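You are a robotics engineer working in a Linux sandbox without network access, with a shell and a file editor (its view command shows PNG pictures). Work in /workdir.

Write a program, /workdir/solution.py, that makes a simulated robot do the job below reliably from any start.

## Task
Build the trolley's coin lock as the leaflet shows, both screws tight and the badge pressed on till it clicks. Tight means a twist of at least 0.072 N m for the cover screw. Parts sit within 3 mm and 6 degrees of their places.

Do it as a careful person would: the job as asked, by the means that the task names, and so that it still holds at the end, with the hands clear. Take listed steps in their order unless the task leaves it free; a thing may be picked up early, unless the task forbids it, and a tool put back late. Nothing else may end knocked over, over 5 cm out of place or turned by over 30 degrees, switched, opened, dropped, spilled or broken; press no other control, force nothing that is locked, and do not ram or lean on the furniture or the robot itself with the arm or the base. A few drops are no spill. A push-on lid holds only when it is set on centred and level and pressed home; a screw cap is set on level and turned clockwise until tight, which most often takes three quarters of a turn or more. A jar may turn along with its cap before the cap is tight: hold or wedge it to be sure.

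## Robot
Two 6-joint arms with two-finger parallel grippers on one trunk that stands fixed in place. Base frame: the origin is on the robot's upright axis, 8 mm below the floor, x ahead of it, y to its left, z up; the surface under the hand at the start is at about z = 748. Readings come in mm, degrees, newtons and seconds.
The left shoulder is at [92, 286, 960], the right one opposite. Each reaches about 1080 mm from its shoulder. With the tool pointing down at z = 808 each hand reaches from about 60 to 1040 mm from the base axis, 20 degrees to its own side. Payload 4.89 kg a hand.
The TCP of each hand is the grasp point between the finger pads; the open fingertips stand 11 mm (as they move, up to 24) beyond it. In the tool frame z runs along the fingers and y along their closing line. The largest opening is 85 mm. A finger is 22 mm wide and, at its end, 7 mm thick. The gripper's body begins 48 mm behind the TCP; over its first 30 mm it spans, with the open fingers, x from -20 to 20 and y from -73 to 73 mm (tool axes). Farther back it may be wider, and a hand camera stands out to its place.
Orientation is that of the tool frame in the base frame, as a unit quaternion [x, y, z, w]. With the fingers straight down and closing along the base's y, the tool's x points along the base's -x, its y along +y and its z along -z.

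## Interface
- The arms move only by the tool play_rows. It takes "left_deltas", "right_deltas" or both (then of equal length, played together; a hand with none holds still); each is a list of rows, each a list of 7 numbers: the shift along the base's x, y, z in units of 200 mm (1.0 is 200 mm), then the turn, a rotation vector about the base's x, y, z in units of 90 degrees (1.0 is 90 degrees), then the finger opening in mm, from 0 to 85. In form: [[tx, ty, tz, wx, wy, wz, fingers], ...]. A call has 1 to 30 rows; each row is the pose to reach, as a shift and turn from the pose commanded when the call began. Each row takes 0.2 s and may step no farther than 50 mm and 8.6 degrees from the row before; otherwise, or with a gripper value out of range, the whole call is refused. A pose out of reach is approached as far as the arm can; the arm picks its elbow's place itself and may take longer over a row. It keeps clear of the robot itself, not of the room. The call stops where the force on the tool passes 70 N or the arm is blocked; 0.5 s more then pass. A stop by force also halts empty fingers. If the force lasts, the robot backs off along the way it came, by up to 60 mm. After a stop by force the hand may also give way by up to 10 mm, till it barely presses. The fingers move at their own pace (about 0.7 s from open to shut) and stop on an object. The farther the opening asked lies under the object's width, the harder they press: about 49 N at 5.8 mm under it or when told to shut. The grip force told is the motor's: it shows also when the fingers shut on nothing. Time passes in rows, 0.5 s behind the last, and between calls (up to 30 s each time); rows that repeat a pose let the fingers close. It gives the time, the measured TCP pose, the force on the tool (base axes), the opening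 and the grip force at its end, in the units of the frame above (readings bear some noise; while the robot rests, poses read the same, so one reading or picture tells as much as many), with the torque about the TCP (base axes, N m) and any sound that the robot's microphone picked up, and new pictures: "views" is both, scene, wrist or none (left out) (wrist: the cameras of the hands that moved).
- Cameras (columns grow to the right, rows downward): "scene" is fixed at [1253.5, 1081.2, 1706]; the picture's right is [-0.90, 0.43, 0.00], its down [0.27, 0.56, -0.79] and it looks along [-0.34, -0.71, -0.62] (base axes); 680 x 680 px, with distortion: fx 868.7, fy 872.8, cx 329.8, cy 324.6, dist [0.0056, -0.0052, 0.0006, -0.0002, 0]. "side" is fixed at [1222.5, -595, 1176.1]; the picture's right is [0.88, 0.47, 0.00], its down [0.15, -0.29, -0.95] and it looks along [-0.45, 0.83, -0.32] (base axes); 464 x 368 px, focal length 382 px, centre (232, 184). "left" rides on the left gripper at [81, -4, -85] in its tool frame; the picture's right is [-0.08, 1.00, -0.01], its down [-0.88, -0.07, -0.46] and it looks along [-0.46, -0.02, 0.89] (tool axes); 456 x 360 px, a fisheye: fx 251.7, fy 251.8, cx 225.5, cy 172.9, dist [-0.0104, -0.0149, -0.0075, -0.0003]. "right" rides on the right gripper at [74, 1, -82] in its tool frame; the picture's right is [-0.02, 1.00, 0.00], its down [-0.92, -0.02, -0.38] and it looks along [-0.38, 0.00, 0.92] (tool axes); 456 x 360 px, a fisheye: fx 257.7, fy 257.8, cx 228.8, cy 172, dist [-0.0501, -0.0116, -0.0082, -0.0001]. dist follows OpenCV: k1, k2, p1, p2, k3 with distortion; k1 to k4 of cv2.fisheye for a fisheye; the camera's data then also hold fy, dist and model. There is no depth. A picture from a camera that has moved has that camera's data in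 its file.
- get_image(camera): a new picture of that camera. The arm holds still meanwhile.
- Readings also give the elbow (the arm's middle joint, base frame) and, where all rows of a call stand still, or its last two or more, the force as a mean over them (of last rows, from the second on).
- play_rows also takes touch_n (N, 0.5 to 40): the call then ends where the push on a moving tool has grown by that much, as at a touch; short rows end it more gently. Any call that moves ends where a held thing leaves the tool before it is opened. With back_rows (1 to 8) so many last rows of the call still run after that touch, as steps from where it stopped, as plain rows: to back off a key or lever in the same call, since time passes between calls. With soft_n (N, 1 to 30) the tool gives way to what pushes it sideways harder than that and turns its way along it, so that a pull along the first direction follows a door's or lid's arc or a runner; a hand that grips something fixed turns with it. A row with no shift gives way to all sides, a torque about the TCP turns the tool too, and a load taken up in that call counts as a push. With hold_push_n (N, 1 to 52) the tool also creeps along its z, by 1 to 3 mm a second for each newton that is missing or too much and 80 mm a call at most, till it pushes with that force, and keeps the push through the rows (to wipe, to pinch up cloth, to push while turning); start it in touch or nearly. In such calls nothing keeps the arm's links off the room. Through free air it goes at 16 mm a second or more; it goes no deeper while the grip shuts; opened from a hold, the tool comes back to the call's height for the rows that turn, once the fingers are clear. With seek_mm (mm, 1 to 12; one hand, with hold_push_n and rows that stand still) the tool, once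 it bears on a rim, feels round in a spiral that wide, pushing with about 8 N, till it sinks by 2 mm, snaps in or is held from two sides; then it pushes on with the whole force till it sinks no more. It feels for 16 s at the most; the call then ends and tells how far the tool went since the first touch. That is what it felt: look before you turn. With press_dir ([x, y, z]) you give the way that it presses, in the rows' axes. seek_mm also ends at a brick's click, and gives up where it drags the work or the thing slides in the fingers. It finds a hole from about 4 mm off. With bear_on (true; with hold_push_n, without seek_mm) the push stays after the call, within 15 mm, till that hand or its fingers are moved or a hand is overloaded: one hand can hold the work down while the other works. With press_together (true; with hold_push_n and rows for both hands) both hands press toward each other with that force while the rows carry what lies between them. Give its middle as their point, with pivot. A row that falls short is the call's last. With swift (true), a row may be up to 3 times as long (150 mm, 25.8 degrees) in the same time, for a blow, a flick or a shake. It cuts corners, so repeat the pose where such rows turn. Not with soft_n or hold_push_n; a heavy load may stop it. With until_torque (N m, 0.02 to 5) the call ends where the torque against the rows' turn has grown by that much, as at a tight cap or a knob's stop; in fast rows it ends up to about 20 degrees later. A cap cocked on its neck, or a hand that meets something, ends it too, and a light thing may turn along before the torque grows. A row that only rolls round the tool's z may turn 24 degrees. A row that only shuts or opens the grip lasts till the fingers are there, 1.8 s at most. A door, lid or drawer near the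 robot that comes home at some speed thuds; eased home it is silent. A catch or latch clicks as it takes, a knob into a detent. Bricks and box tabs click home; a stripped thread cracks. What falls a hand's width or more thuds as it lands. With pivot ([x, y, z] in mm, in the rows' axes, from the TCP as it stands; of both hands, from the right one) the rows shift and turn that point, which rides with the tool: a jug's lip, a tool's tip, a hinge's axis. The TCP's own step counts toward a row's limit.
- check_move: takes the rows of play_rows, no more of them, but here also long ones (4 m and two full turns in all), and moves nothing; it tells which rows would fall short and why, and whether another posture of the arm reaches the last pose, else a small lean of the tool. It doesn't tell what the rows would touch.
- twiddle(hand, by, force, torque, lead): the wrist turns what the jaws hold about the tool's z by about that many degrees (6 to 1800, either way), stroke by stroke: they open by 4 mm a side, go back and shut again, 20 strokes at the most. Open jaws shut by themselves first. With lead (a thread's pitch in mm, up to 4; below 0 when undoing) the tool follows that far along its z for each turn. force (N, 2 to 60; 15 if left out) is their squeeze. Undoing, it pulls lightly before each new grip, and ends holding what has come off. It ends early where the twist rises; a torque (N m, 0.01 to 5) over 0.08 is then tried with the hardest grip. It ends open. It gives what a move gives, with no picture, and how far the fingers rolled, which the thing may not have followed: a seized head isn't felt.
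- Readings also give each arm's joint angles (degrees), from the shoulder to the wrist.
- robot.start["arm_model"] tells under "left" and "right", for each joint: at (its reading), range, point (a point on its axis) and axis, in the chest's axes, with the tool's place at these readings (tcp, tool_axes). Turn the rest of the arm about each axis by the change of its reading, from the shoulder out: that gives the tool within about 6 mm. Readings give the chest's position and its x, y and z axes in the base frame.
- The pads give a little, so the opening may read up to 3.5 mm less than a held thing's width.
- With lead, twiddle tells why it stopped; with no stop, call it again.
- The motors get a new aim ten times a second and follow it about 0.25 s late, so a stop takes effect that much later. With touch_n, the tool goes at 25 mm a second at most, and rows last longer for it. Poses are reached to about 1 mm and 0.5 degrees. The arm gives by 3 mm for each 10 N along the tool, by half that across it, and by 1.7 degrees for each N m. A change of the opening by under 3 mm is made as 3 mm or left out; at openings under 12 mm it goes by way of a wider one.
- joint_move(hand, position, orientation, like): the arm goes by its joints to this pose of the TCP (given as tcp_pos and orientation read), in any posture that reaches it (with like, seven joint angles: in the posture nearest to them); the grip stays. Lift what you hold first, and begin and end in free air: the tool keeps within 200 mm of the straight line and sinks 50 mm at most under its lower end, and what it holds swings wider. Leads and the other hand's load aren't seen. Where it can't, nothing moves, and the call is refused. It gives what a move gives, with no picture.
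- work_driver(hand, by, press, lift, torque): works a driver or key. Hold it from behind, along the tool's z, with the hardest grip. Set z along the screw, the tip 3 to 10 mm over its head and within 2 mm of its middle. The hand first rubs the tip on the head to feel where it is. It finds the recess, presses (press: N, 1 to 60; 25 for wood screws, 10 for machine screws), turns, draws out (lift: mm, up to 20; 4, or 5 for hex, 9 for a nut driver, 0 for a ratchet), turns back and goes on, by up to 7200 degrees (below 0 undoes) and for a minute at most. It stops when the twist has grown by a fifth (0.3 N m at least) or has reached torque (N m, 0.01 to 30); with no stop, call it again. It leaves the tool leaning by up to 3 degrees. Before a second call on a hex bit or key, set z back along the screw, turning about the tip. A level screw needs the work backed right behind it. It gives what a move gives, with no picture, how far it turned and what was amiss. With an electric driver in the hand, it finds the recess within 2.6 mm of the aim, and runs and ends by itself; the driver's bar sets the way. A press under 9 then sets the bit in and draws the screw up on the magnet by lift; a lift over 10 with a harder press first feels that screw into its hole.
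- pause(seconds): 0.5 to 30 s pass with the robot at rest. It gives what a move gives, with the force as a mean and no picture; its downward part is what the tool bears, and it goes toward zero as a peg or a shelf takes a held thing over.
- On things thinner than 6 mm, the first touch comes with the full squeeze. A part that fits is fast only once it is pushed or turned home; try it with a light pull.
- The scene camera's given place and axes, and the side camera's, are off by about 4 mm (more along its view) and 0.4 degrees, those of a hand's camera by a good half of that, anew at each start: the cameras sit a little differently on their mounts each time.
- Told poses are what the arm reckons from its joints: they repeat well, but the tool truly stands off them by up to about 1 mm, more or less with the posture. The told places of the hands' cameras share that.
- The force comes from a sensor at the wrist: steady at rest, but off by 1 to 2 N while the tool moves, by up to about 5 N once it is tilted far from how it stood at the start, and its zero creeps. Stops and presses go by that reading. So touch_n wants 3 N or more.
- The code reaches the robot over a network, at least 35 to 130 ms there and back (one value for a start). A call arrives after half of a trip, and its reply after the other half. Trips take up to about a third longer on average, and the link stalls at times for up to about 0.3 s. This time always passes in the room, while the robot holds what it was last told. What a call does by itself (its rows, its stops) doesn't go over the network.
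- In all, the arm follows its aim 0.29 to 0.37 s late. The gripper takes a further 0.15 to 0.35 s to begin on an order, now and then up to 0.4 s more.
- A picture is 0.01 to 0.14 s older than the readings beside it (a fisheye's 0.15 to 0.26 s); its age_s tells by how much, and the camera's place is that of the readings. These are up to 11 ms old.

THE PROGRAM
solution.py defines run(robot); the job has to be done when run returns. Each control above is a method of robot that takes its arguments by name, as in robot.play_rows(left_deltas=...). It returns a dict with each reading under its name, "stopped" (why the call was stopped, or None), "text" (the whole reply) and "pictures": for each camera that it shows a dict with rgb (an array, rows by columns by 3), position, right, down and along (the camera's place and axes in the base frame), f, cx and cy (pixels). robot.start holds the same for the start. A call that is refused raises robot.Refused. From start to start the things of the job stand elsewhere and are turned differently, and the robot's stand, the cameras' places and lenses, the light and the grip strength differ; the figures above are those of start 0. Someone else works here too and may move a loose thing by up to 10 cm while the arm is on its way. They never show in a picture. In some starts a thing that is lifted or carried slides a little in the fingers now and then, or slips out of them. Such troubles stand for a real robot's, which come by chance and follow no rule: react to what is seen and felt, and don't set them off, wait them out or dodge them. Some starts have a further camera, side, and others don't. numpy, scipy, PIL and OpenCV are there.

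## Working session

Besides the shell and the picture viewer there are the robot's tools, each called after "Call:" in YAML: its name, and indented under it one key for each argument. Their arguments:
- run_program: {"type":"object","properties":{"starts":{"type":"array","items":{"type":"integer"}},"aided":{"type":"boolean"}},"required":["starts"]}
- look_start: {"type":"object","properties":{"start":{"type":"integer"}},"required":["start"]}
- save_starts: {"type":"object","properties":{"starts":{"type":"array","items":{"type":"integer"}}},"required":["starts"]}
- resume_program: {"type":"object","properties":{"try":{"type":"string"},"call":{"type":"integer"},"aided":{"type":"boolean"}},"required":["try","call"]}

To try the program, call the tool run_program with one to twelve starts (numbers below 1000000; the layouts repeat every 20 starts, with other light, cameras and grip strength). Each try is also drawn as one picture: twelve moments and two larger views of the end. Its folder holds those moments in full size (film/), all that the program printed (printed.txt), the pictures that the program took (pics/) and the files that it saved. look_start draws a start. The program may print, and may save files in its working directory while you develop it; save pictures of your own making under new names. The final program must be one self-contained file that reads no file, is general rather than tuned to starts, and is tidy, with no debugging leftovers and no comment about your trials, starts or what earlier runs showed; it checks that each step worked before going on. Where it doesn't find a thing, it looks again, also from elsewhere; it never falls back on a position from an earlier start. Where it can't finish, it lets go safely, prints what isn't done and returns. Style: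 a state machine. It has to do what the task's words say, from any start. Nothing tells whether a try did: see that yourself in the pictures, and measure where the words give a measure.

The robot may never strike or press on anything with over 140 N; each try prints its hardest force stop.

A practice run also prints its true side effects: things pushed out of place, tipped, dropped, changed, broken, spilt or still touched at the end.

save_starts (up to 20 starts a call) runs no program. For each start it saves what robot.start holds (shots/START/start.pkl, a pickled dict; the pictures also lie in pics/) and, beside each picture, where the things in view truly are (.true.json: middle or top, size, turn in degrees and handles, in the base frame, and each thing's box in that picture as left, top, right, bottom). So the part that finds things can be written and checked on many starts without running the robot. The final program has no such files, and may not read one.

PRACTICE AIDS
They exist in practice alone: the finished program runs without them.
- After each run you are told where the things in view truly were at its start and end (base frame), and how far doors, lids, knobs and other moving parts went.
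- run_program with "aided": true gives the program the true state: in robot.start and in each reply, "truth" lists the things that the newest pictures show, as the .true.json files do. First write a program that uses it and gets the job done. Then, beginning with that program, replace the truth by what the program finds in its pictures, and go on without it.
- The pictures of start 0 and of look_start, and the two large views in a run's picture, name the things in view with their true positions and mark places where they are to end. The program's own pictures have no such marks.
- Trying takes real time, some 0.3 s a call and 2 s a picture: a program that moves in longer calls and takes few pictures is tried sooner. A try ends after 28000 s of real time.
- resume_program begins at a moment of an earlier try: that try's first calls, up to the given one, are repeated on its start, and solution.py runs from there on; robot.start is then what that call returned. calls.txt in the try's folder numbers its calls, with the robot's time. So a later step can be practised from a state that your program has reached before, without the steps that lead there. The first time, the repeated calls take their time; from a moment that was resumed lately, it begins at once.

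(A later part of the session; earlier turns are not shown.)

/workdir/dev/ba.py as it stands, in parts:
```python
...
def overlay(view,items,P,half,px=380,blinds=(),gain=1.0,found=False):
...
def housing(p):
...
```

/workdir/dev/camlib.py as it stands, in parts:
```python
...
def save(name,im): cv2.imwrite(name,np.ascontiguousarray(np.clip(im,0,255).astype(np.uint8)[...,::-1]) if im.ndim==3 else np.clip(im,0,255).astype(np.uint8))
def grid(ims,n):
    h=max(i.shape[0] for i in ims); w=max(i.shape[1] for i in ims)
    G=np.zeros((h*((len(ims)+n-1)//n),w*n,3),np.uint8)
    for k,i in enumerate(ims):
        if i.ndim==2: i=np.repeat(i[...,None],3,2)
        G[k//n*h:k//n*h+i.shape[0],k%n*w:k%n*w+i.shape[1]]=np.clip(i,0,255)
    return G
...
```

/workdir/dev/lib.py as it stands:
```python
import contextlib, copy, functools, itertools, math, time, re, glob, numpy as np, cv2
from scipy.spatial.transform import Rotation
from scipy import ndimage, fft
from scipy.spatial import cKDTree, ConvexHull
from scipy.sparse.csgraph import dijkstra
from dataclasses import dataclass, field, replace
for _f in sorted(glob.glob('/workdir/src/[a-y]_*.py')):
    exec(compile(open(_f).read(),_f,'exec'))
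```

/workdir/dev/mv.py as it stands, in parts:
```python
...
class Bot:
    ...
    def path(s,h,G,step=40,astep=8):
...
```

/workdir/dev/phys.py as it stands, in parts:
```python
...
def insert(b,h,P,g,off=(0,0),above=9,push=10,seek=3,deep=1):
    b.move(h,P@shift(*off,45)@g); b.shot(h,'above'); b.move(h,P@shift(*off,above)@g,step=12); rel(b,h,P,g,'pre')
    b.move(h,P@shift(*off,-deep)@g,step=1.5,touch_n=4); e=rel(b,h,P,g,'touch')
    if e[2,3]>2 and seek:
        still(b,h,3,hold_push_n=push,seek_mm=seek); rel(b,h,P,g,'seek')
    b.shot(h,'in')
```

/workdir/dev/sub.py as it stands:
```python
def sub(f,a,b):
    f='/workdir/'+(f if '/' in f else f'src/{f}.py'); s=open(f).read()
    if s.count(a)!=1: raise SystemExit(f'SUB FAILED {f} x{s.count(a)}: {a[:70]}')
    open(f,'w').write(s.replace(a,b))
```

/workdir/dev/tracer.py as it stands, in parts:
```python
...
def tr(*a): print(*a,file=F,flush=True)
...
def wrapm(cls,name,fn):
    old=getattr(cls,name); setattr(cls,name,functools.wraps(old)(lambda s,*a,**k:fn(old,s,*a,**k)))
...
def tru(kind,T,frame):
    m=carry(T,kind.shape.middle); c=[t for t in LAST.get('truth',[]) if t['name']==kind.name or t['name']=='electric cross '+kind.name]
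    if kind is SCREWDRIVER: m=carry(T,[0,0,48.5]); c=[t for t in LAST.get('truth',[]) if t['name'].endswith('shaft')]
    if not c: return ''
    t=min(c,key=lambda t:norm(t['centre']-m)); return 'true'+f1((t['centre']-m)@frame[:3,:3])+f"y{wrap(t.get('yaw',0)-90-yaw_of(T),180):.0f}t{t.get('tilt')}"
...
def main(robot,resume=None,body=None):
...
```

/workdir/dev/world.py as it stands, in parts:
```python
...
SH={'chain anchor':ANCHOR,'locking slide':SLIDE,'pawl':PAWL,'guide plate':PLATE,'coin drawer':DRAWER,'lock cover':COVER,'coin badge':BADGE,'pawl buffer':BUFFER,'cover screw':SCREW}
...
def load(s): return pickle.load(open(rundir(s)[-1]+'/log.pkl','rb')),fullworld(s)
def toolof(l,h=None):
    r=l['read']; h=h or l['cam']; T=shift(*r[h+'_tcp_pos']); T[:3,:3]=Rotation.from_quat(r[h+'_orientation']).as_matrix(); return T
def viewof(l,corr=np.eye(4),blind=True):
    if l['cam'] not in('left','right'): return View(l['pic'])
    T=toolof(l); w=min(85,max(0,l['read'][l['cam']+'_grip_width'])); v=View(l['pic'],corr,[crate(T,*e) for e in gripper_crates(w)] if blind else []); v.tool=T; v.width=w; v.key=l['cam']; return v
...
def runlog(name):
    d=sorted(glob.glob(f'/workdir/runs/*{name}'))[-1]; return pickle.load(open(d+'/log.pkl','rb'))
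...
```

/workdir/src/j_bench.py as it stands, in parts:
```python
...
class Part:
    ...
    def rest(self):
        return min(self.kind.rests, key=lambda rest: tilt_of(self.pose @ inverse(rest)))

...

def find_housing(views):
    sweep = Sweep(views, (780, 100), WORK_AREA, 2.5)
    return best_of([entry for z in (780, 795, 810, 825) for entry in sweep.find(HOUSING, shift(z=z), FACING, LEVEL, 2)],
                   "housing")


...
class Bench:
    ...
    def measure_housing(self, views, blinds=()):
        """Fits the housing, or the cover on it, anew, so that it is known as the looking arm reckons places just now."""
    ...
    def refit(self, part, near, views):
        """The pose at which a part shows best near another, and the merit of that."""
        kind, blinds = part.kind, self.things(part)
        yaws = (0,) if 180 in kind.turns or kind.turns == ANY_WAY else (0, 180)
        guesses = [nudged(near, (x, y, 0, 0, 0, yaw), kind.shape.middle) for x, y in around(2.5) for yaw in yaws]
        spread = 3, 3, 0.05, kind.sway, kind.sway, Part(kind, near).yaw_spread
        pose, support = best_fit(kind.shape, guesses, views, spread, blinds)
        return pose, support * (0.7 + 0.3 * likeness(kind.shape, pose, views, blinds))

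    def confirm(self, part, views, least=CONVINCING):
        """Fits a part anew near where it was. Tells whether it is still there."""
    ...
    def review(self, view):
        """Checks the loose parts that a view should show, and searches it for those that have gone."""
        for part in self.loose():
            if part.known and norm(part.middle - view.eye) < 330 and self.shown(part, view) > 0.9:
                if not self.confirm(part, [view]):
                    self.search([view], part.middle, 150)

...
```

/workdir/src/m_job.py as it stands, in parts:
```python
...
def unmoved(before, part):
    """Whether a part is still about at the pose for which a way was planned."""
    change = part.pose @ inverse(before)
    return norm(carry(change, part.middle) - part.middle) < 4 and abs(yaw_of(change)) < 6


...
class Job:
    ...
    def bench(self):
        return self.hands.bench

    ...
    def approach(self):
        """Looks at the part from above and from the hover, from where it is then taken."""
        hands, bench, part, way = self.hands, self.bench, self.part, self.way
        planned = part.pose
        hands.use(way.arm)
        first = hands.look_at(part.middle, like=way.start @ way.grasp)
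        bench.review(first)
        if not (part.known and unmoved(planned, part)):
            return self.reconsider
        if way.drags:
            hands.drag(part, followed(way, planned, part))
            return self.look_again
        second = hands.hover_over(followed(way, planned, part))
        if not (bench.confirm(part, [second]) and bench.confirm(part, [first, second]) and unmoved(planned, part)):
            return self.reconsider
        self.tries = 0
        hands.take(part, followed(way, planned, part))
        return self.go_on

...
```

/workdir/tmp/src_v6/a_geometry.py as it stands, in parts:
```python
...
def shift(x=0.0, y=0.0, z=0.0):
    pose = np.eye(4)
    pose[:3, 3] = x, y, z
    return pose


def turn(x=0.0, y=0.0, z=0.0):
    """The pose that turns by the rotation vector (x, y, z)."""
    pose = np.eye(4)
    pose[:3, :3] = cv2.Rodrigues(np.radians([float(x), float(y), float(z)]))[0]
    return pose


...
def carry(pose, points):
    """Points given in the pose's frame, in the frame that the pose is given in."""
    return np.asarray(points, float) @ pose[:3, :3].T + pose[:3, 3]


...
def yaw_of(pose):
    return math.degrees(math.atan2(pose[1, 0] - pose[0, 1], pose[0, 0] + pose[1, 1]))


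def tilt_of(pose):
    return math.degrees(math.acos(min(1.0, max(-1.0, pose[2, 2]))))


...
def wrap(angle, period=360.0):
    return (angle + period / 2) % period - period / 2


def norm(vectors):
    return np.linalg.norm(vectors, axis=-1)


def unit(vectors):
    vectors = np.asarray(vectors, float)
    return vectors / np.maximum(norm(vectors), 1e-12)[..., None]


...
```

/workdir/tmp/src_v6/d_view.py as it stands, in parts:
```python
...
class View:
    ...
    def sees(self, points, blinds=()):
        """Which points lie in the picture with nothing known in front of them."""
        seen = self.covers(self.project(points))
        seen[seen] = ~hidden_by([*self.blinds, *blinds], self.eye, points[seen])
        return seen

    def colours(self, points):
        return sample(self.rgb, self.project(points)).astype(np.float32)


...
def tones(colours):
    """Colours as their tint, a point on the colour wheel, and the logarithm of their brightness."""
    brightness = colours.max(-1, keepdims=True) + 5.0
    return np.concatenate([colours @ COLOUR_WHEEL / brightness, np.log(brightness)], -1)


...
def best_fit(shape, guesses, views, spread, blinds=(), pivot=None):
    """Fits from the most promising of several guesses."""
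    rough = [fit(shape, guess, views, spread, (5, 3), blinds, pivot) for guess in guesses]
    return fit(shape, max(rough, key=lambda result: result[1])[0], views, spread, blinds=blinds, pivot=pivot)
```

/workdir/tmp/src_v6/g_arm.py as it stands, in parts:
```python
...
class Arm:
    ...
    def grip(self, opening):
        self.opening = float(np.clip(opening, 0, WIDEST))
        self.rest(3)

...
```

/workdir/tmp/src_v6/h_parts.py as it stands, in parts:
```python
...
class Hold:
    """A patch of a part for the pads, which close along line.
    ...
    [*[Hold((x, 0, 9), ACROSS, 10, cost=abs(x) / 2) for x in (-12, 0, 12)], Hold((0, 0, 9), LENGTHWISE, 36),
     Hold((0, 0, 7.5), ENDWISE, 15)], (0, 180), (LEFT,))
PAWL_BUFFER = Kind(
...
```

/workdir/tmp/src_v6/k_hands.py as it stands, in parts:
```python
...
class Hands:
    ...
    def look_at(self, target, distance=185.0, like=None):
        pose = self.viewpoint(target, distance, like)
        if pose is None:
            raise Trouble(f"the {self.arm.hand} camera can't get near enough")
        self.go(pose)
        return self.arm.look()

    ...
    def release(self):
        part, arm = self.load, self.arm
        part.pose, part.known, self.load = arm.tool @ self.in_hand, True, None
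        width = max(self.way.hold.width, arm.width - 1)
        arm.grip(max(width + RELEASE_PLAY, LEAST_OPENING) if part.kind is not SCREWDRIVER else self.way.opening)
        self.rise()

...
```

```bash
cd /workdir && cat dev/show.py; cat dev/world.py | head -60; ls runs/044_start165; sed -n 335,352p runs/044_start165/calls.txt | cut -c1-220
```

```text
"show.py run idx[:half] ... -> tmp/a.png ; idx alone = overlay of fits, idxf = full picture"
import sys; sys.path.insert(0,'/workdir/dev')
from world import *
import lib
d=sorted(glob.glob(f'/workdir/runs/*{sys.argv[1]}'))[-1]; L=pickle.load(open(d+'/log.pkl','rb')); FI=pickle.load(open(d+'/fits.pkl','rb')); ims=[]; px=330
for a in sys.argv[2:]:
    m=re.match(r'(\d+)([fhn]?):?(\d*)',a); i=int(m[1]); v=viewof(L[i]); fs=[f for f in FI if f['view']==i]
    v.rgb=(255*(v.rgb/255.)**.7).astype(np.uint8)
    if m[2]=='f' or not fs: im=cv2.resize(v.rgb,(px,px*v.rgb.shape[0]//v.rgb.shape[1]),interpolation=cv2.INTER_AREA)
    else:
        f=[f for f in fs if (f['what']=='housing')==(m[2]=='h')] or fs; f=f[-1]; v.pose=f['cam']; sh=getattr(lib,f['shape'])
        im=overlay(v,[] if m[2]=='n' else [(sh,f['pose'])],carry(f['pose'],sh.middle),float(m[3] or sh.radius*1.3+6),px=px)
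    im=np.ascontiguousarray(im); cv2.putText(im,a,(3,14),0,.5,(255,255,0),1); ims.append(im)
save('/workdir/tmp/a.png',grid(ims,min(4,len(ims))))
from ba import *
def things(s):
    th=truth(s); z=min(t['foot_top_z'][0] for t in th if t['name']=='pawl'); o=(s+20)%40; t2=truth(o); z2=min(t['foot_top_z'][0] for t in t2 if t['name']=='pawl')
    out=[]
    for t in th+[{**t,'centre':[*t['centre'][:2],t['centre'][2]+z-z2]} for t in t2]:
        if not any(t['name']==u['name'] and np.hypot(*(np.array(t['centre'])-u['centre'])[:2])<25 for u in out): out.append(t)
    return out,z
SH={'chain anchor':ANCHOR,'locking slide':SLIDE,'pawl':PAWL,'guide plate':PLATE,'coin drawer':DRAWER,'lock cover':COVER,'coin badge':BADGE,'pawl buffer':BUFFER,'cover screw':SCREW}
def world(s):
    th,z=things(s); W=dict(z=z,parts=[],cartons=[])
    sc=sorted([t for t in th if t['name'] in('cover screw','pawl buffer')],key=lambda t:t['centre'][1]); d=np.array(sc[-1]['centre'])-sc[0]['centre']; yaw=np.degrees(np.arctan2(d[1],d[0]))-90
    W['strip']=level(*sc[0]['centre'][:2],z,yaw); W['housing']=W['strip']@shift(-110,-110,60)
    for t in th:
        n=t['name']; c=t['centre']
        if n in SH:
            sh=SH[n]; W['parts'].append((n,sh,level(*c[:2],z+(3 if sh in(SCREW,BUFFER) else 0),t['yaw']-90)@shift(-sh.middle[0],-sh.middle[1])))
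        if n=='electric cross screwdriver': W['driver']=level(*c[:2],z,yaw)
        if n=='leaflet':
            w=max(t['size'][:2]); W['leaflet']=(level(*c[:2],z,wrap(t['yaw']-90,180))@shift(0.22*w),w); W['lt']=t
        if n=='stock carton': W['cartons'].append((level(*c[:2],z,t['yaw']),t['size']))
    return W
def crates_of(W):
    z=W['z']; C={'table':[crate(shift(z=z),(250,-1200,-100),(1500,1200,0))]}
    L,w=W['leaflet']; C['leaflet']=[crate(L@turn(y=-30),(-8,-w/2,0),(2,w/2,.73*w)),crate(L,(-.45*w,-w/2,0),(4,w/2,4))]
    D=W['driver']; C['block']=[crate(D,(-35,-53,0),(35,137,70)),crate(D,(-17,68,0),(17,102,196))]; C['driver']=[crate(D,(-22,-22,70),(22,22,226))]
    H=W['housing']; C['rig']=[crate(H,(-62.4,-33.4,-60),(62.4,33.4,0)),crate(H,(-20,-114,-60),(20,114,-11)),crate(H,(-42,-114,-60),(42,114,-54))]
    C['strip']=[crate(W['strip'],(-15,-20,0),(15,63,17)),crate(W['strip'],(-15,63,0),(15,155,8))]
    C['cartons']=[crate(T,(-a/2,-b/2,0),(a/2,b/2,h)) for T,(a,b,h) in W['cartons']]
    for i,(n,sh,T) in enumerate(W['parts']): C[i]=[crate(T,sh.low,sh.high)]
    return C
def flat(C,without=()): return [c for k,v in C.items() if k not in without for c in v]
def links(s):
    st=start(s); return {h:Linkage(st['arm_model'][h],np.array(st['chest position'])) for h in('left','right')}
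def rundir(s): return sorted(glob.glob(f'/workdir/runs/01[2-4]_start{40+s%20}'))
def fullworld(s):
    global things
    d=rundir(s)
    if not d: return world(s%20)
    th=[t for L in pickle.load(open(d[-1]+'/world.pkl','rb'))['truth'].values() for t in L]; z=min(t['foot_top_z'][0] for t in th if t['name']=='pawl')
    old=things; things=lambda s:(th,z); W=world(0); things=old; return W
class FakeArm:
    def __init__(s,h,k): s.hand,s.linkage=h,k; s.mount=shift(80,0,-85)
    def balls(s,o): return gripper_balls(o,s.mount[:3,3])
def prism_crates(sh,T,above=-1e9): return [crate(T,[*o.min(0),lo],[*o.max(0),hi]) for o,lo,hi,add in sh.prisms if add and hi>above]
def dataset():
    for d in sorted(glob.glob('/workdir/runs/01[2-4]_start*/world.pkl'),key=lambda d:d.split('start')[1]):
        s=int(d.split('start')[1].split('/')[0]); yield s
def load(s): return pickle.load(open(rundir(s)[-1]+'/log.pkl','rb')),fullworld(s)
def toolof(l,h=None):
    r=l['read']; h=h or l['cam']; T=shift(*r[h+'_tcp_pos']); T[:3,:3]=Rotation.from_quat(r[h+'_orientation']).as_matrix(); return T
def viewof(l,corr=np.eye(4),blind=True):
    if l['cam'] not in('left','right'): return View(l['pic'])
    T=toolof(l); w=min(85,max(0,l['read'][l['cam']+'_grip_width'])); v=View(l['pic'],corr,[crate(T,*e) for e in gripper_crates(w)] if blind else []); v.tool=T; v.width=w; v.key=l['cam']; return v
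def calviews(s):
    "all views of a dataset start, calibrated"
    import os
    L,W=load(s); f=f'/workdir/tmp/corr{s}.pkl'
    if not os.path.exists(f):
        C={}
        for h,k in(('left',3),('right',10)):
calls.txt
film
film.png
fits.pkl
log.pkl
pics
printed.txt
solution.py
state100.pkl
state110.pkl
state119.pkl
state130.pkl
state139.pkl
state149.pkl
state159.pkl
state170.pkl
state171.pkl
state183.pkl
state187.pkl
state197.pkl
state206.pkl
state217.pkl
state227.pkl
state237.pkl
state245.pkl
state255.pkl
state264.pkl
state274.pkl
state283.pkl
state293.pkl
state302.pkl
state313.pkl
state319.pkl
state327.pkl
state336.pkl
state346.pkl
state355.pkl
state38.pkl
state48.pkl
state57.pkl
state69.pkl
state79.pkl
state90.pkl
trace.txt
335 764.3 s play_rows
336 765.6 s play_rows
337 773.8 s play_rows
338 773.9 s get_image
339 776.0 s play_rows
340 777.7 s play_rows
341 777.8 s get_image
342 779.5 s play_rows
343 781.9 s play_rows
344 783.4 s play_rows
345 786.0 s play_rows
346 788.3 s play_rows
347 792.9 s play_rows
348 793.0 s get_image
349 795.0 s play_rows
350 797.5 s play_rows
351 799.2 s play_rows
352 801.6 s play_rows
```

```bash
cd /workdir && cat > tmp/dy.py <<'P'
import sys; sys.path.insert(0,'/workdir/dev')
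from world import *
for d in sorted(glob.glob('/workdir/runs/04[34]*/log.pkl')+glob.glob('/workdir/runs/03[5789]*/log.pkl')):
    n=d.split('/')[-2]; L=pickle.load(open(d,'rb')); out=[]; y0=None
    for l in L:
        t=[t for t in l['read'].get('truth',[]) if t['name']=='electric cross screwdriver']
        if not t: continue
        t=t[0]; y0=t['yaw'] if y0 is None else y0
        if l['tag'].startswith(('drive','stow')):
            T=toolof(l); out.append(f"{wrap(t['yaw']-yaw_of(T@DOWN),90):.0f}/w{l['read'][l['cam']+'_grip_width']:.1f}/F{l['read'][l['cam']+'_finger_force']:.0f}")
        last=t['yaw']
    if out: print(n,*out,'end',round(wrap(last-y0)))
P
python tmp/dy.py; python dev/show.py 044_start165 89f 90f 91f 92f
```

```text
Traceback (most recent call last):
  File "/workdir/tmp/dy.py", line 9, in <module>
    if l['tag'].startswith(('drive','stow')):
       ^^^^^^^^^^^^^^^^^^^
AttributeError: 'NoneType' object has no attribute 'startswith'
```

View /workdir/tmp/a.png

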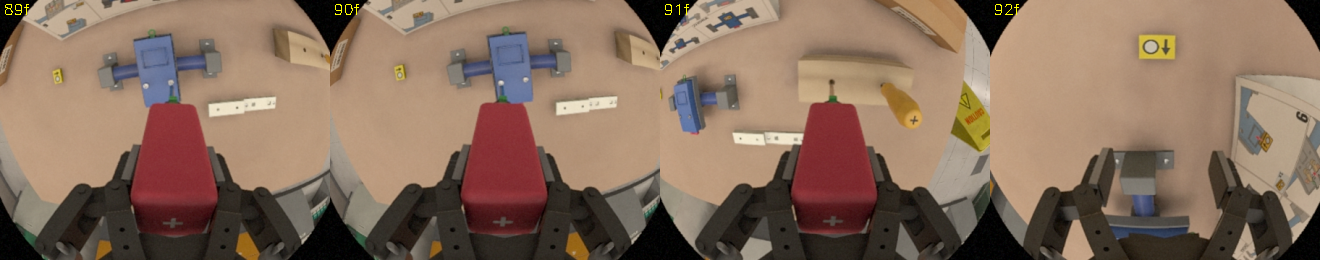

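```bash
cd /workdir && sed -i "s/if l\['tag'\].startswith/if (l['tag'] or '').startswith/" tmp/dy.py && python tmp/dy.py | awk '{print $1,$(NF-2),$(NF-1),$NF}' | column -c 200; python - <<'P'
import sys; sys.path.insert(0,'/workdir/dev')
from world import *
L=runlog('044_start165')
for i,l in enumerate(L):
    t=[t for t in l['read'].get('truth',[]) if t['name']=='electric cross screwdriver']
    if i>84 and t: print(i,l['tag'],l['call'],t[0]['centre'],t[0]['yaw'],t[0].get('tilt'),l['read']['time_s'])
P
```

```text
85 inspect cover screw 302 [668.0, 461.0, 904.0] 99.0 0 647.1
86 fetch_driver coin badge 304 [668.0, 461.0, 904.0] 99.0 0 651.6
87 fetch_driver coin badge 307 [668.0, 461.0, 904.0] 99.0 0 655.9
88 fetch_driver coin badge 313 [668.0, 461.0, 984.0] 99.0 0 668.6
89 drive coin badge 315 [772.0, 178.0, 1009.0] 90.0 1 672.2
90 drive coin badge 322 [778.0, 137.0, 1008.0] 90.0 1 706.3
91 stow_driver coin badge 330 [669.0, 460.0, 984.0] 100.0 1 746.3
94 seat coin badge 348 [669.0, 460.0, 904.0] 116.0 1 792.9
95 inspect coin badge 353 [669.0, 460.0, 904.0] 116.0 1 801.6
96 inspect coin badge 355 [669.0, 460.0, 904.0] 116.0 1 803.8bash: column: command not found
```

```bash
cd /workdir && python tmp/dy.py | awk '{printf "%s:%s ", substr($1,10), $NF}'; echo; grep -h -A3 "@stow" runs/04[34]*/trace.txt | grep -c .; for d in runs/04[34]*; do echo $d $(sed -n '/@stow/,/@plan/p' $d/trace.txt | grep -E "lower|miss" | tail -3 | tr -d '\n' | cut -c1-170); done
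```

```text
100:0 101:0 102:0 104:-1 106:0 107:1 109:0 110:1 111:0 120:1 121:11 122:0 125:0 127:1 129:1 130:0 133:0 123:0 128:0 135:0 139:0 141:0 130:0 134:1 136:-1 137:0 138:0 140:1 142:0 143:0 144:0 145:1 146:0 147:1 148:0 149:0 151:1 152:0 153:0 155:0 159:0 161:0 163:0 164:0 165:17 166:0 
119
runs/043_start130 . lower (-0.9,0.4,-0.6) F (0.2,-0.7,0.1)
runs/043_start134 . lower (0.4,0.2,-1.1) F (1.2,0.5,-2.4)
runs/043_start136 lower (1.8,-0.2,56.3) F (0.4,-0.4,-2.7) lower (1.4,0.4,34.2) F (0.6,-0.6,-4.3). lower (0.4,0.2,-1.6) F (0.7,-0.1,-1.0)
runs/043_start137 . miss 287 (0.6,1.3,-0.8) (-0.4,-0.4,-4.2). miss 290 (-1.4,-1.3,0.1) (-0.3,0.1,-4.1). lower (-0.4,0.2,0.4) F (-0.8,-0.1,-2.7)
runs/043_start138 . lower (0,0.5,1.6) F (-0.8,-0.6,-3.1)
runs/043_start140 . lower (0.3,0.3,0.3) F (-0.4,-0.2,0)
runs/043_start142 . miss 339 (1.2,-1.1,-0.2) (0.6,0.3,-2.9). miss 341 (1.4,0.6,0) (0.6,-0.4,-2.9). lower (0.9,-0.8,-0.1) F (-0.2,0.1,-2.3)
runs/043_start143 . lower (0.1,0.5,0.1) F (-0.3,0.2,-1.6)
runs/043_start144 . miss 356 (0.1,0.3,-1.5) (-0.2,-0.6,-1.8). lower (-0.3,-0.6,-0.4) F (-0.3,-0.2,-2.1)
runs/043_start145 . miss 317 (-0.2,1.3,0.7) (0,0.7,-2.4). lower (-0.9,-0.3,-0.6) F (-0.1,-0.4,2.0). miss 320 (1.0,-0.1,-1.5) (0,-0.1,0.2)
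runs/043_start146 . lower (0.3,0.7,0) F (-0.8,-0.1,-1.4). miss 357 (-1.7,0.4,0.1) (-0.9,-0.2,0.8). miss 358 (-1.4,0.4,0.3) (-0.8,-0.2,-0.1)
runs/043_start147 . lower (-0.1,-0.9,-0.1) F (-0.1,-0.3,0)
runs/044_start148 . lower (-0.4,-0.3,0.7) F (0.1,-0.3,-1.5)
runs/044_start149 . miss 291 (1.0,1.1,-1.2) (0.3,0.7,-2.6). miss 294 (-0.7,-1.3,0.2) (0.4,0.2,-2.8). lower (-0.9,0.3,3.1) F (-1.3,-0.4,-2.2)
runs/044_start151 . miss 377 (-0.1,0.7,-1.3) (0.1,-0.7,-2.4). lower (0.2,-0.4,0) F (-0.2,-0.1,-1.8)
runs/044_start152 lower (-0.9,-0.5,56.0) F (-1.1,0,-3.7). lower (-1.0,0.1,2.4) F (0.2,0.2,-2.3)
runs/044_start153 . lower (0.1,0.4,0.2) F (-0.6,-0.2,-2.0)
runs/044_start155 . miss 307 (1.2,0,-0.8) (-0.3,0.2,-2.8). lower (-0.1,0.1,0.3) F (-0.4,0.1,-2.0)
runs/044_start159 . lower (0,0.8,0.5) F (-0.2,0.7,0.8). miss 378 (0.7,0.2,-1.3) (0.5,0.5,0.8)
runs/044_start161 . miss 361 (0.8,0.6,-1.0) (0.4,-0.7,-1.8). lower (0.5,-0.6,0) F (-0.3,-0.4,-1.8)
runs/044_start163 . lower (-0.3,0.6,-0.8) F (0.7,0.5,-1.8). miss 337 (1.1,0.1,-1.0) (0,0.3,0.1)
runs/044_start164 lower (-0.9,-0.1,38.8) F (-2.0,0.1,-0.7). lower (-0.9,1.1,2.3) F (-1.2,0.1,-0.7)
runs/044_start165 . lower (0.4,-1.7,-0.4) F (-0.4,0.8,0.4). miss 334 (-0.2,-1.9,-0.1) (0,0.8,0.4). miss 335 (-0.2,-1.6,-0.5) (-0.4,0.7,-0.5)
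runs/044_start166 . lower (0.2,0.7,0.3) F (-0.2,-0.3,-1.9)
```

```bash
cd /workdir && python dev/show.py 044_start151 17n 18n 39n 40n 42n 43n 45n 46n
```

```text
(no output)
```

View /workdir/tmp/a.png

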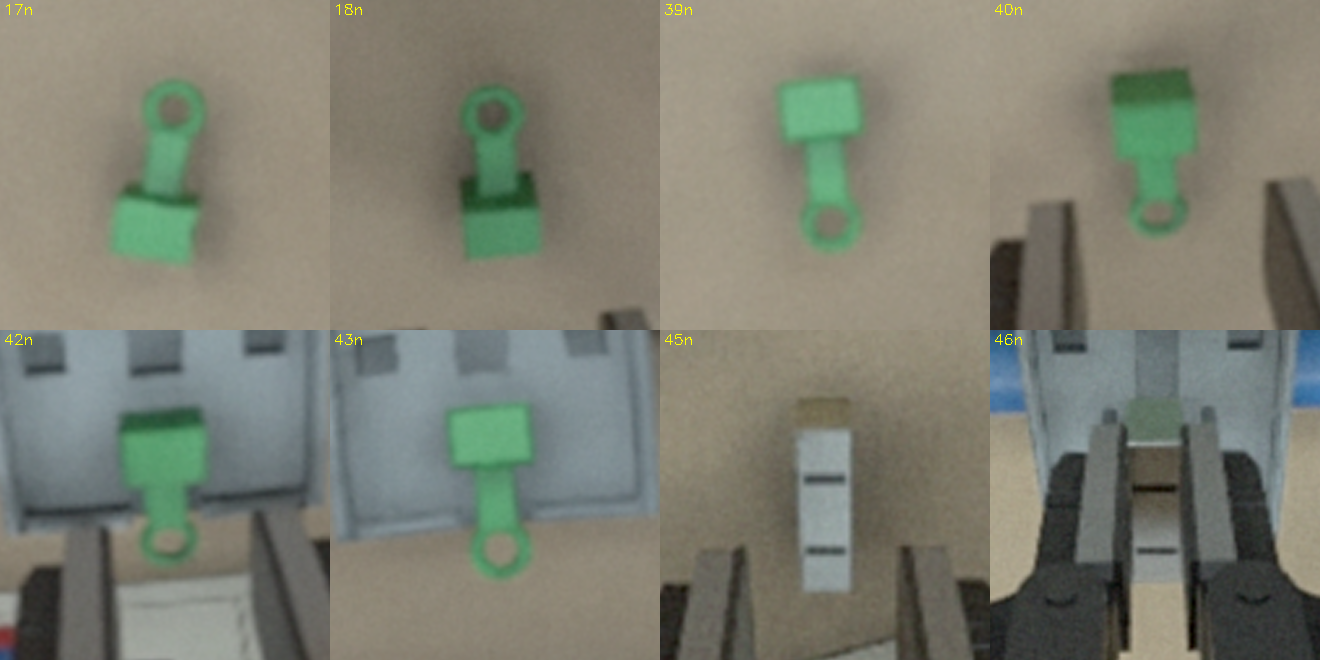

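```bash
cd /workdir && cat > tmp/sl.py <<'P'
import sys; sys.path.insert(0,'/workdir/dev')
from world import *
for d in sorted(glob.glob('/workdir/runs/0[2-4]*/log.pkl')):
    n=d.split('/')[-2]
    try: L=pickle.load(open(d,'rb'))
    except Exception: continue
    seen={}
    for i,l in enumerate(L):
        for t in l['read'].get('truth',[]):
            if (t.get('tilt') or 0)>60 and t['name'] in SH: seen.setdefault(t['name'],[]).append((i,t['tilt']))
    for k,v in seen.items(): print(n,k,v[0],v[-1],len(L))
P
python tmp/sl.py
```

```text
023_start64 cover screw (77, 87) (106, 88) 107
027_start66 pawl buffer (48, 90) (92, 90) 93
027_start66 pawl (48, 71) (92, 71) 93
028_start75 pawl buffer (39, 90) (102, 90) 103
029_start67 cover screw (78, 78) (109, 85) 128
029_start85 cover screw (77, 85) (87, 85) 88
035_start103 pawl buffer (38, 90) (64, 104) 65
035_start106 coin badge (97, 180) (116, 180) 117
035_start108 pawl buffer (30, 73) (82, 90) 83
036_start112 chain anchor (19, 90) (138, 180) 139
036_start113 pawl buffer (45, 90) (110, 90) 111
036_start114 chain anchor (19, 90) (314, 180) 315
036_start114 pawl buffer (51, 90) (314, 90) 315
036_start115 chain anchor (38, 180) (233, 180) 234
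036_start115 locking slide (59, 90) (69, 90) 234
036_start115 pawl buffer (79, 90) (156, 90) 234
036_start115 coin drawer (200, 180) (233, 180) 234
037_start116 cover screw (124, 85) (366, 85) 367
037_start117 locking slide (62, 72) (75, 90) 434
037_start117 lock cover (165, 178) (433, 178) 434
037_start118 pawl (39, 90) (52, 90) 264
037_start118 coin drawer (99, 180) (263, 180) 264
037_start118 lock cover (115, 175) (263, 178) 264
037_start119 pawl buffer (39, 90) (55, 90) 358
037_start119 coin drawer (116, 90) (129, 90) 358
037_start132 pawl buffer (37, 90) (710, 163) 711
037_start132 chain anchor (116, 90) (150, 90) 711
037_start132 lock cover (116, 180) (710, 179) 711
038_start123 chain anchor (49, 180) (96, 180) 533
038_start127 cover screw (83, 85) (129, 85) 148
038_start130 cover screw (65, 85) (94, 85) 122
038_start131 lock cover (78, 178) (118, 178) 119
039_start123 pawl buffer (38, 61) (72, 90) 136
044_start151 chain anchor (19, 180) (112, 180) 113
```

```bash
cd /workdir && cat > tmp/sl2.py <<'P'
import sys; sys.path.insert(0,'/workdir/dev')
from world import *
ims=[]
for n,ids in(('036_start115',range(59,74)),('037_start117',range(64,80))):
    L=runlog(n); k=0
    for i in ids:
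        l=L[i]; t=[t for t in l['read'].get('truth',[]) if t['name']=='locking slide']
        if not t: continue
        v=viewof(l); c=np.array(t[0]['centre'])
        if not v.sees(c[None])[0] or norm(c-v.eye)>235: continue
        v.rgb=(255*(v.rgb/255.)**.7).astype(np.uint8); im=np.ascontiguousarray(overlay(v,[],c,30.,px=220)); cv2.putText(im,f"{i} t{t[0]['tilt']}",(3,14),0,.5,(255,255,0),1); ims.append(im)
save('/workdir/tmp/a.png',grid(ims[:24],6))
P
python tmp/sl2.py
```

```text
(no output)
```

View /workdir/tmp/a.png

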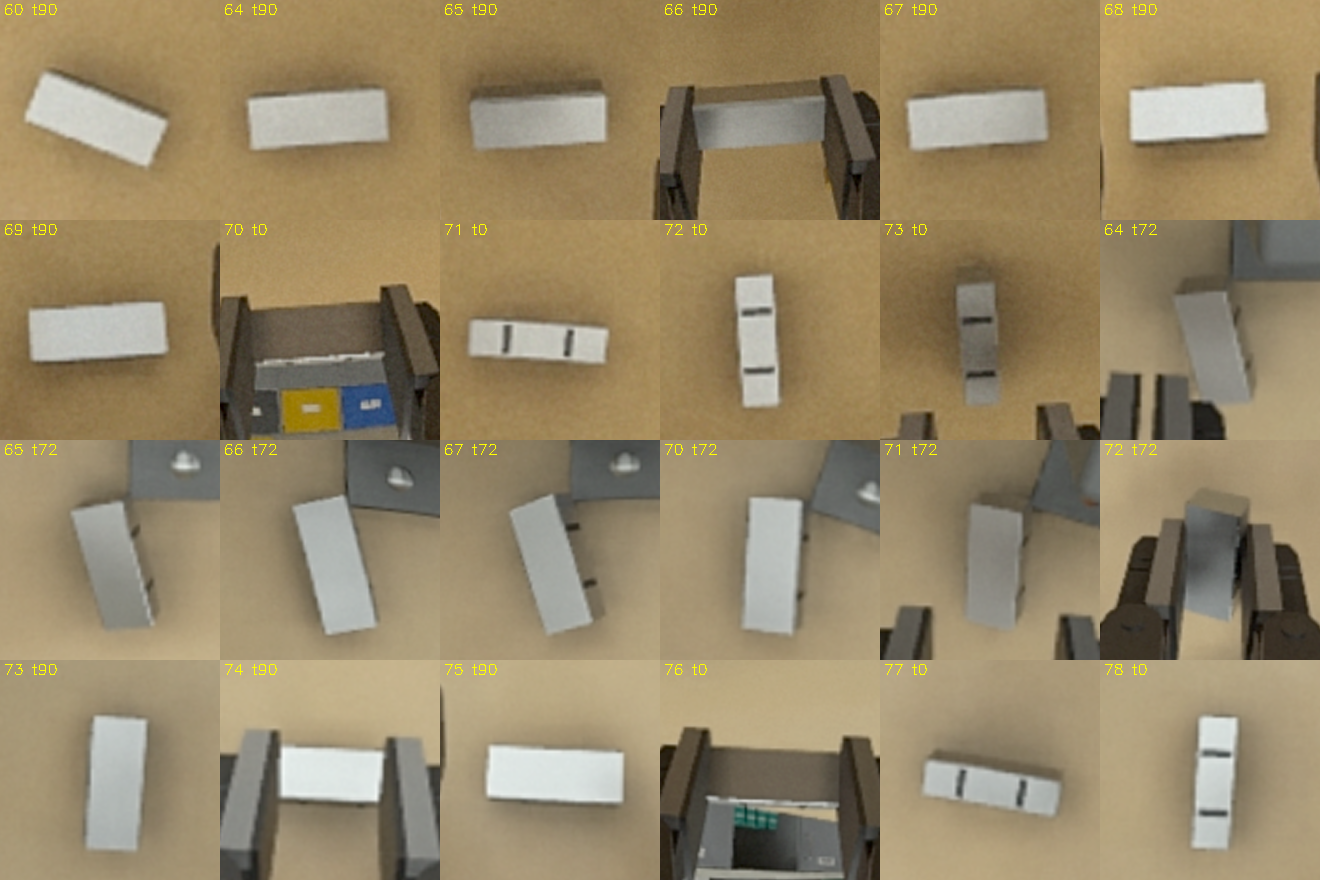

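```bash
cd /workdir && cat > tmp/sl3.py <<'P'
import sys; sys.path.insert(0,'/workdir/dev')
from world import *
def dark(v,pose):
    pts=carry(pose,[[[(s*x,y,15) for y in(-1.5,0,1.5)] for x in np.arange(3,13.1,.5)] for s in SIDES])
    b=tones(v.colours(pts))[...,2].mean(-1)
    return (np.minimum(b[:,:3].max(1),b[:,-3:].max(1))-b.min(1)).mean(), pose[:3,2]@unit(v.eye-pts[0,0,0]), norm(v.eye-pts[0,0,0]), v.sees(pts).all()
R=[]
for d in sorted(glob.glob('/workdir/runs/0[34]*/fits.pkl')):
    n=d.split('/')[-2]; FI=[f for f in pickle.load(open(d,'rb')) if f['shape']=='SLIDE' and f['what'] in('confirm','search')]
    if not FI: continue
    L=runlog(n)
    for f in FI:
        l=L[f['view']]; t=[t for t in l['read'].get('truth',[]) if t['name']=='locking slide']
        if not t or norm(carry(f['pose'],SLIDE.middle)-t[0]['centre'])>5: continue
        v=viewof(l); v.pose=f['cam']
        for k,P in enumerate((f['pose'],f['pose']@shift(z=15)@turn(x=180))):
            a=dark(v,P)
            if a[1]>.15 and a[3]: R.append((n,f['view'],k,t[0]['tilt'],*a[:3]))
        if t[0]['tilt']>80 and abs(tilt_of(f['pose'])-90)<15:
            for s in SIDES:
                P=f['pose']@shift(0,s*5,7.5)@turn(x=-s*90)@shift(z=-15); a=dark(v,P)
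                if a[1]>.3 and a[3]: R.append((n,f['view'],9,999,*a[:3]))
up=[r for r in R if r[3]<10]; print(len(up),np.percentile([r[4] for r in up if r[6]<260],[0,1,5,50,100]).round(2),np.percentile([r[4] for r in up if r[6]>=260] or [0],[0,5,50,100]).round(2))
for r in sorted(up,key=lambda r:r[4])[:6]+[r for r in R if r[3]>=10]: print(*r[:4],*np.round(r[4:],2))
P
python tmp/sl3.py
```

```text
318 [0.04 0.08 0.56 0.82 1.34] [0.01 0.02 0.09 0.57]
039_start128 15 0 0 0.01 0.39 1188.8
038_start128 15 0 0 0.01 0.39 1188.17
044_start161 15 0 0 0.02 0.61 787.16
035_start101 15 0 0 0.02 0.6 794.76
043_start134 15 0 0 0.03 0.56 842.1
043_start144 15 0 0 0.03 0.72 682.11
036_start115 59 1 90 0.05 0.21 240.34
036_start115 59 9 999 0.01 0.87 239.39
036_start115 60 1 90 0.08 0.17 211.89
036_start115 60 9 999 0.01 0.98 210.14
036_start115 64 9 999 0.01 0.99 181.14
036_start115 65 1 90 0.03 0.44 156.16
036_start115 65 9 999 0.01 0.87 157.32
036_start115 65 1 90 0.03 0.44 156.05
036_start115 65 9 999 0.01 0.87 157.2
036_start115 67 9 999 0.02 0.99 180.67
036_start115 68 0 90 0.14 0.17 187.12
036_start115 68 9 999 0.0 0.98 181.86
036_start115 69 9 999 0.02 0.99 168.25
036_start115 69 9 999 0.02 0.99 168.24
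037_start117 62 1 72 0.59 0.53 240.74
037_start117 63 1 72 0.55 0.31 205.8
037_start117 64 1 72 0.29 0.24 174.18
037_start117 65 0 72 0.46 0.29 166.24
037_start117 67 0 72 0.88 0.44 160.69
037_start117 70 0 72 0.46 0.25 185.42
037_start117 71 0 72 0.24 0.21 168.99
037_start117 71 0 72 0.26 0.21 169.11
037_start117 73 9 999 0.01 0.99 180.8
037_start117 75 9 999 0.01 0.99 175.94
037_start117 75 9 999 0.01 0.99 175.94
```

```bash
cd /workdir && cat >> tmp/sl3.py <<'P'
print('near')
for r in sorted([r for r in up if r[6]<260],key=lambda r:r[4])[:12]: print(*r[:4],*np.round(r[4:],2))
P
python tmp/sl3.py | sed -n '/near/,$p'
```

```text
near
035_start105 62 0 0 0.04 0.85 230.7
035_start105 35 0 0 0.05 0.86 229.83
035_start105 56 0 0 0.07 0.86 229.39
035_start105 53 0 0 0.08 0.86 233.94
035_start105 47 0 0 0.1 0.87 228.07
035_start105 41 0 0 0.15 0.86 228.1
035_start105 51 0 0 0.33 0.88 230.9
037_start120 27 0 0 0.46 0.55 160.58
037_start120 27 0 0 0.47 0.55 160.49
043_start140 27 0 0 0.5 0.54 160.29
037_start116 22 0 0 0.51 1.0 178.32
043_start140 27 0 0 0.51 0.54 160.65
```

```bash
cd /workdir && python - <<'P'
import sys; sys.path.insert(0,'dev')
from sub import sub
sub('h_parts',"Hold((0, 0, 7.5), ENDWISE, 15)], (0, 180), (LEFT,))","Hold((0, 0, 7.5), ENDWISE, 15)], (0, 180), (LEFT, UNDERSIDE))")
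sub('j_bench','''def find_housing(views):''','''def marks_shown(pose, views, crates):
    """How clearly the two dark marks show on the top of the slide at a pose; below zero where that face is plain."""
    strokes = [[[(side * x, y, SLIDE.high[2]) for y in (-1.5, 0, 1.5)] for x in np.linspace(3, 13, 21)] for side in SIDES]
    points, evidence = carry(pose, strokes), 0.0
    for view in views:
        sight = view.eye - points[0, 0, 0]
        if unit(sight) @ pose[:3, 2] > 0.3 and norm(sight) < 260 and view.sees(points, crates).all():
            greys = tones(view.colours(points))[..., 2].mean(-1)
            evidence += (np.minimum(greys[:, :3].max(1), greys[:, -3:].max(1)) - greys.min(1)).mean() - 0.25
    return evidence


def find_housing(views):''')
sub('j_bench','''        pose, support = best_fit(kind.shape, guesses, views, spread, blinds)
        return pose,''','''        pose, support = best_fit(kind.shape, guesses, views, spread, blinds)
        if kind is LOCKING_SLIDE:
            pose = max(pose, pose @ shift(z=SLIDE.high[2]) @ DOWN, key=lambda either: marks_shown(either, views, blinds))
        return pose,''')
sub('m_job',"< 4 and abs(yaw_of(change)) < 6","< 4 and abs(yaw_of(change)) < 6 and tilt_of(change) < 30")
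sub('m_job','''        hands.use(way.arm)
        first = hands.look_at(part.middle, like=way.start @ way.grasp)
        bench.review(first)''','''        hands.use(way.arm)
        if part.kind is LOCK_COVER and way.seats:
            # Once it is in the hand, the cover hides most of the housing.
            bench.measure_housing([hands.look_at(bench.housing[:3, 3], 160, like=way.goal @ way.grasp)])
        first = hands.look_at(part.middle, like=way.start @ way.grasp)
        bench.review(first)''')
sub('k_hands','''        width = max(self.way.hold.width, arm.width - 1)
        arm.grip(max(width + RELEASE_PLAY, LEAST_OPENING) if part.kind is not SCREWDRIVER else self.way.opening)
''','''        arm.grip(max(max(self.way.hold.width, arm.width - 1) + RELEASE_PLAY, LEAST_OPENING))
        if part.kind is SCREWDRIVER:
            # It turns freely in its socket, so it has to come to rest between the fingers first.
            arm.rest(5)
            arm.grip(self.way.opening)
''')
P
cat >> dev/tracer.py <<'P'
FLIP={}
_ms=lib.marks_shown
def ms(pose,views,crates):
    e=_ms(pose,views,crates); return -e if FLIP.get('on')==1 else e
lib.marks_shown=ms
def fl(old,s):
    if FLIP.get('want') and s.part and s.part.kind is LOCKING_SLIDE and not s.part.tipped and FLIP.get('on')==1 and s.shifts: FLIP['on']=2; tr('  FLIP off',tru(s.part.kind,s.part.pose,np.eye(4)))
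    return old(s)
wrapm(Job,'plan',fl)
P
cat > solution.py <<'P'
import sys; sys.path.insert(0,'/workdir/dev')
import tracer
tracer.FLIP.update(want=1,on=1)
def run(robot): tracer.main(robot)
P
python -c "import solution"
```

```text
(no output)
```

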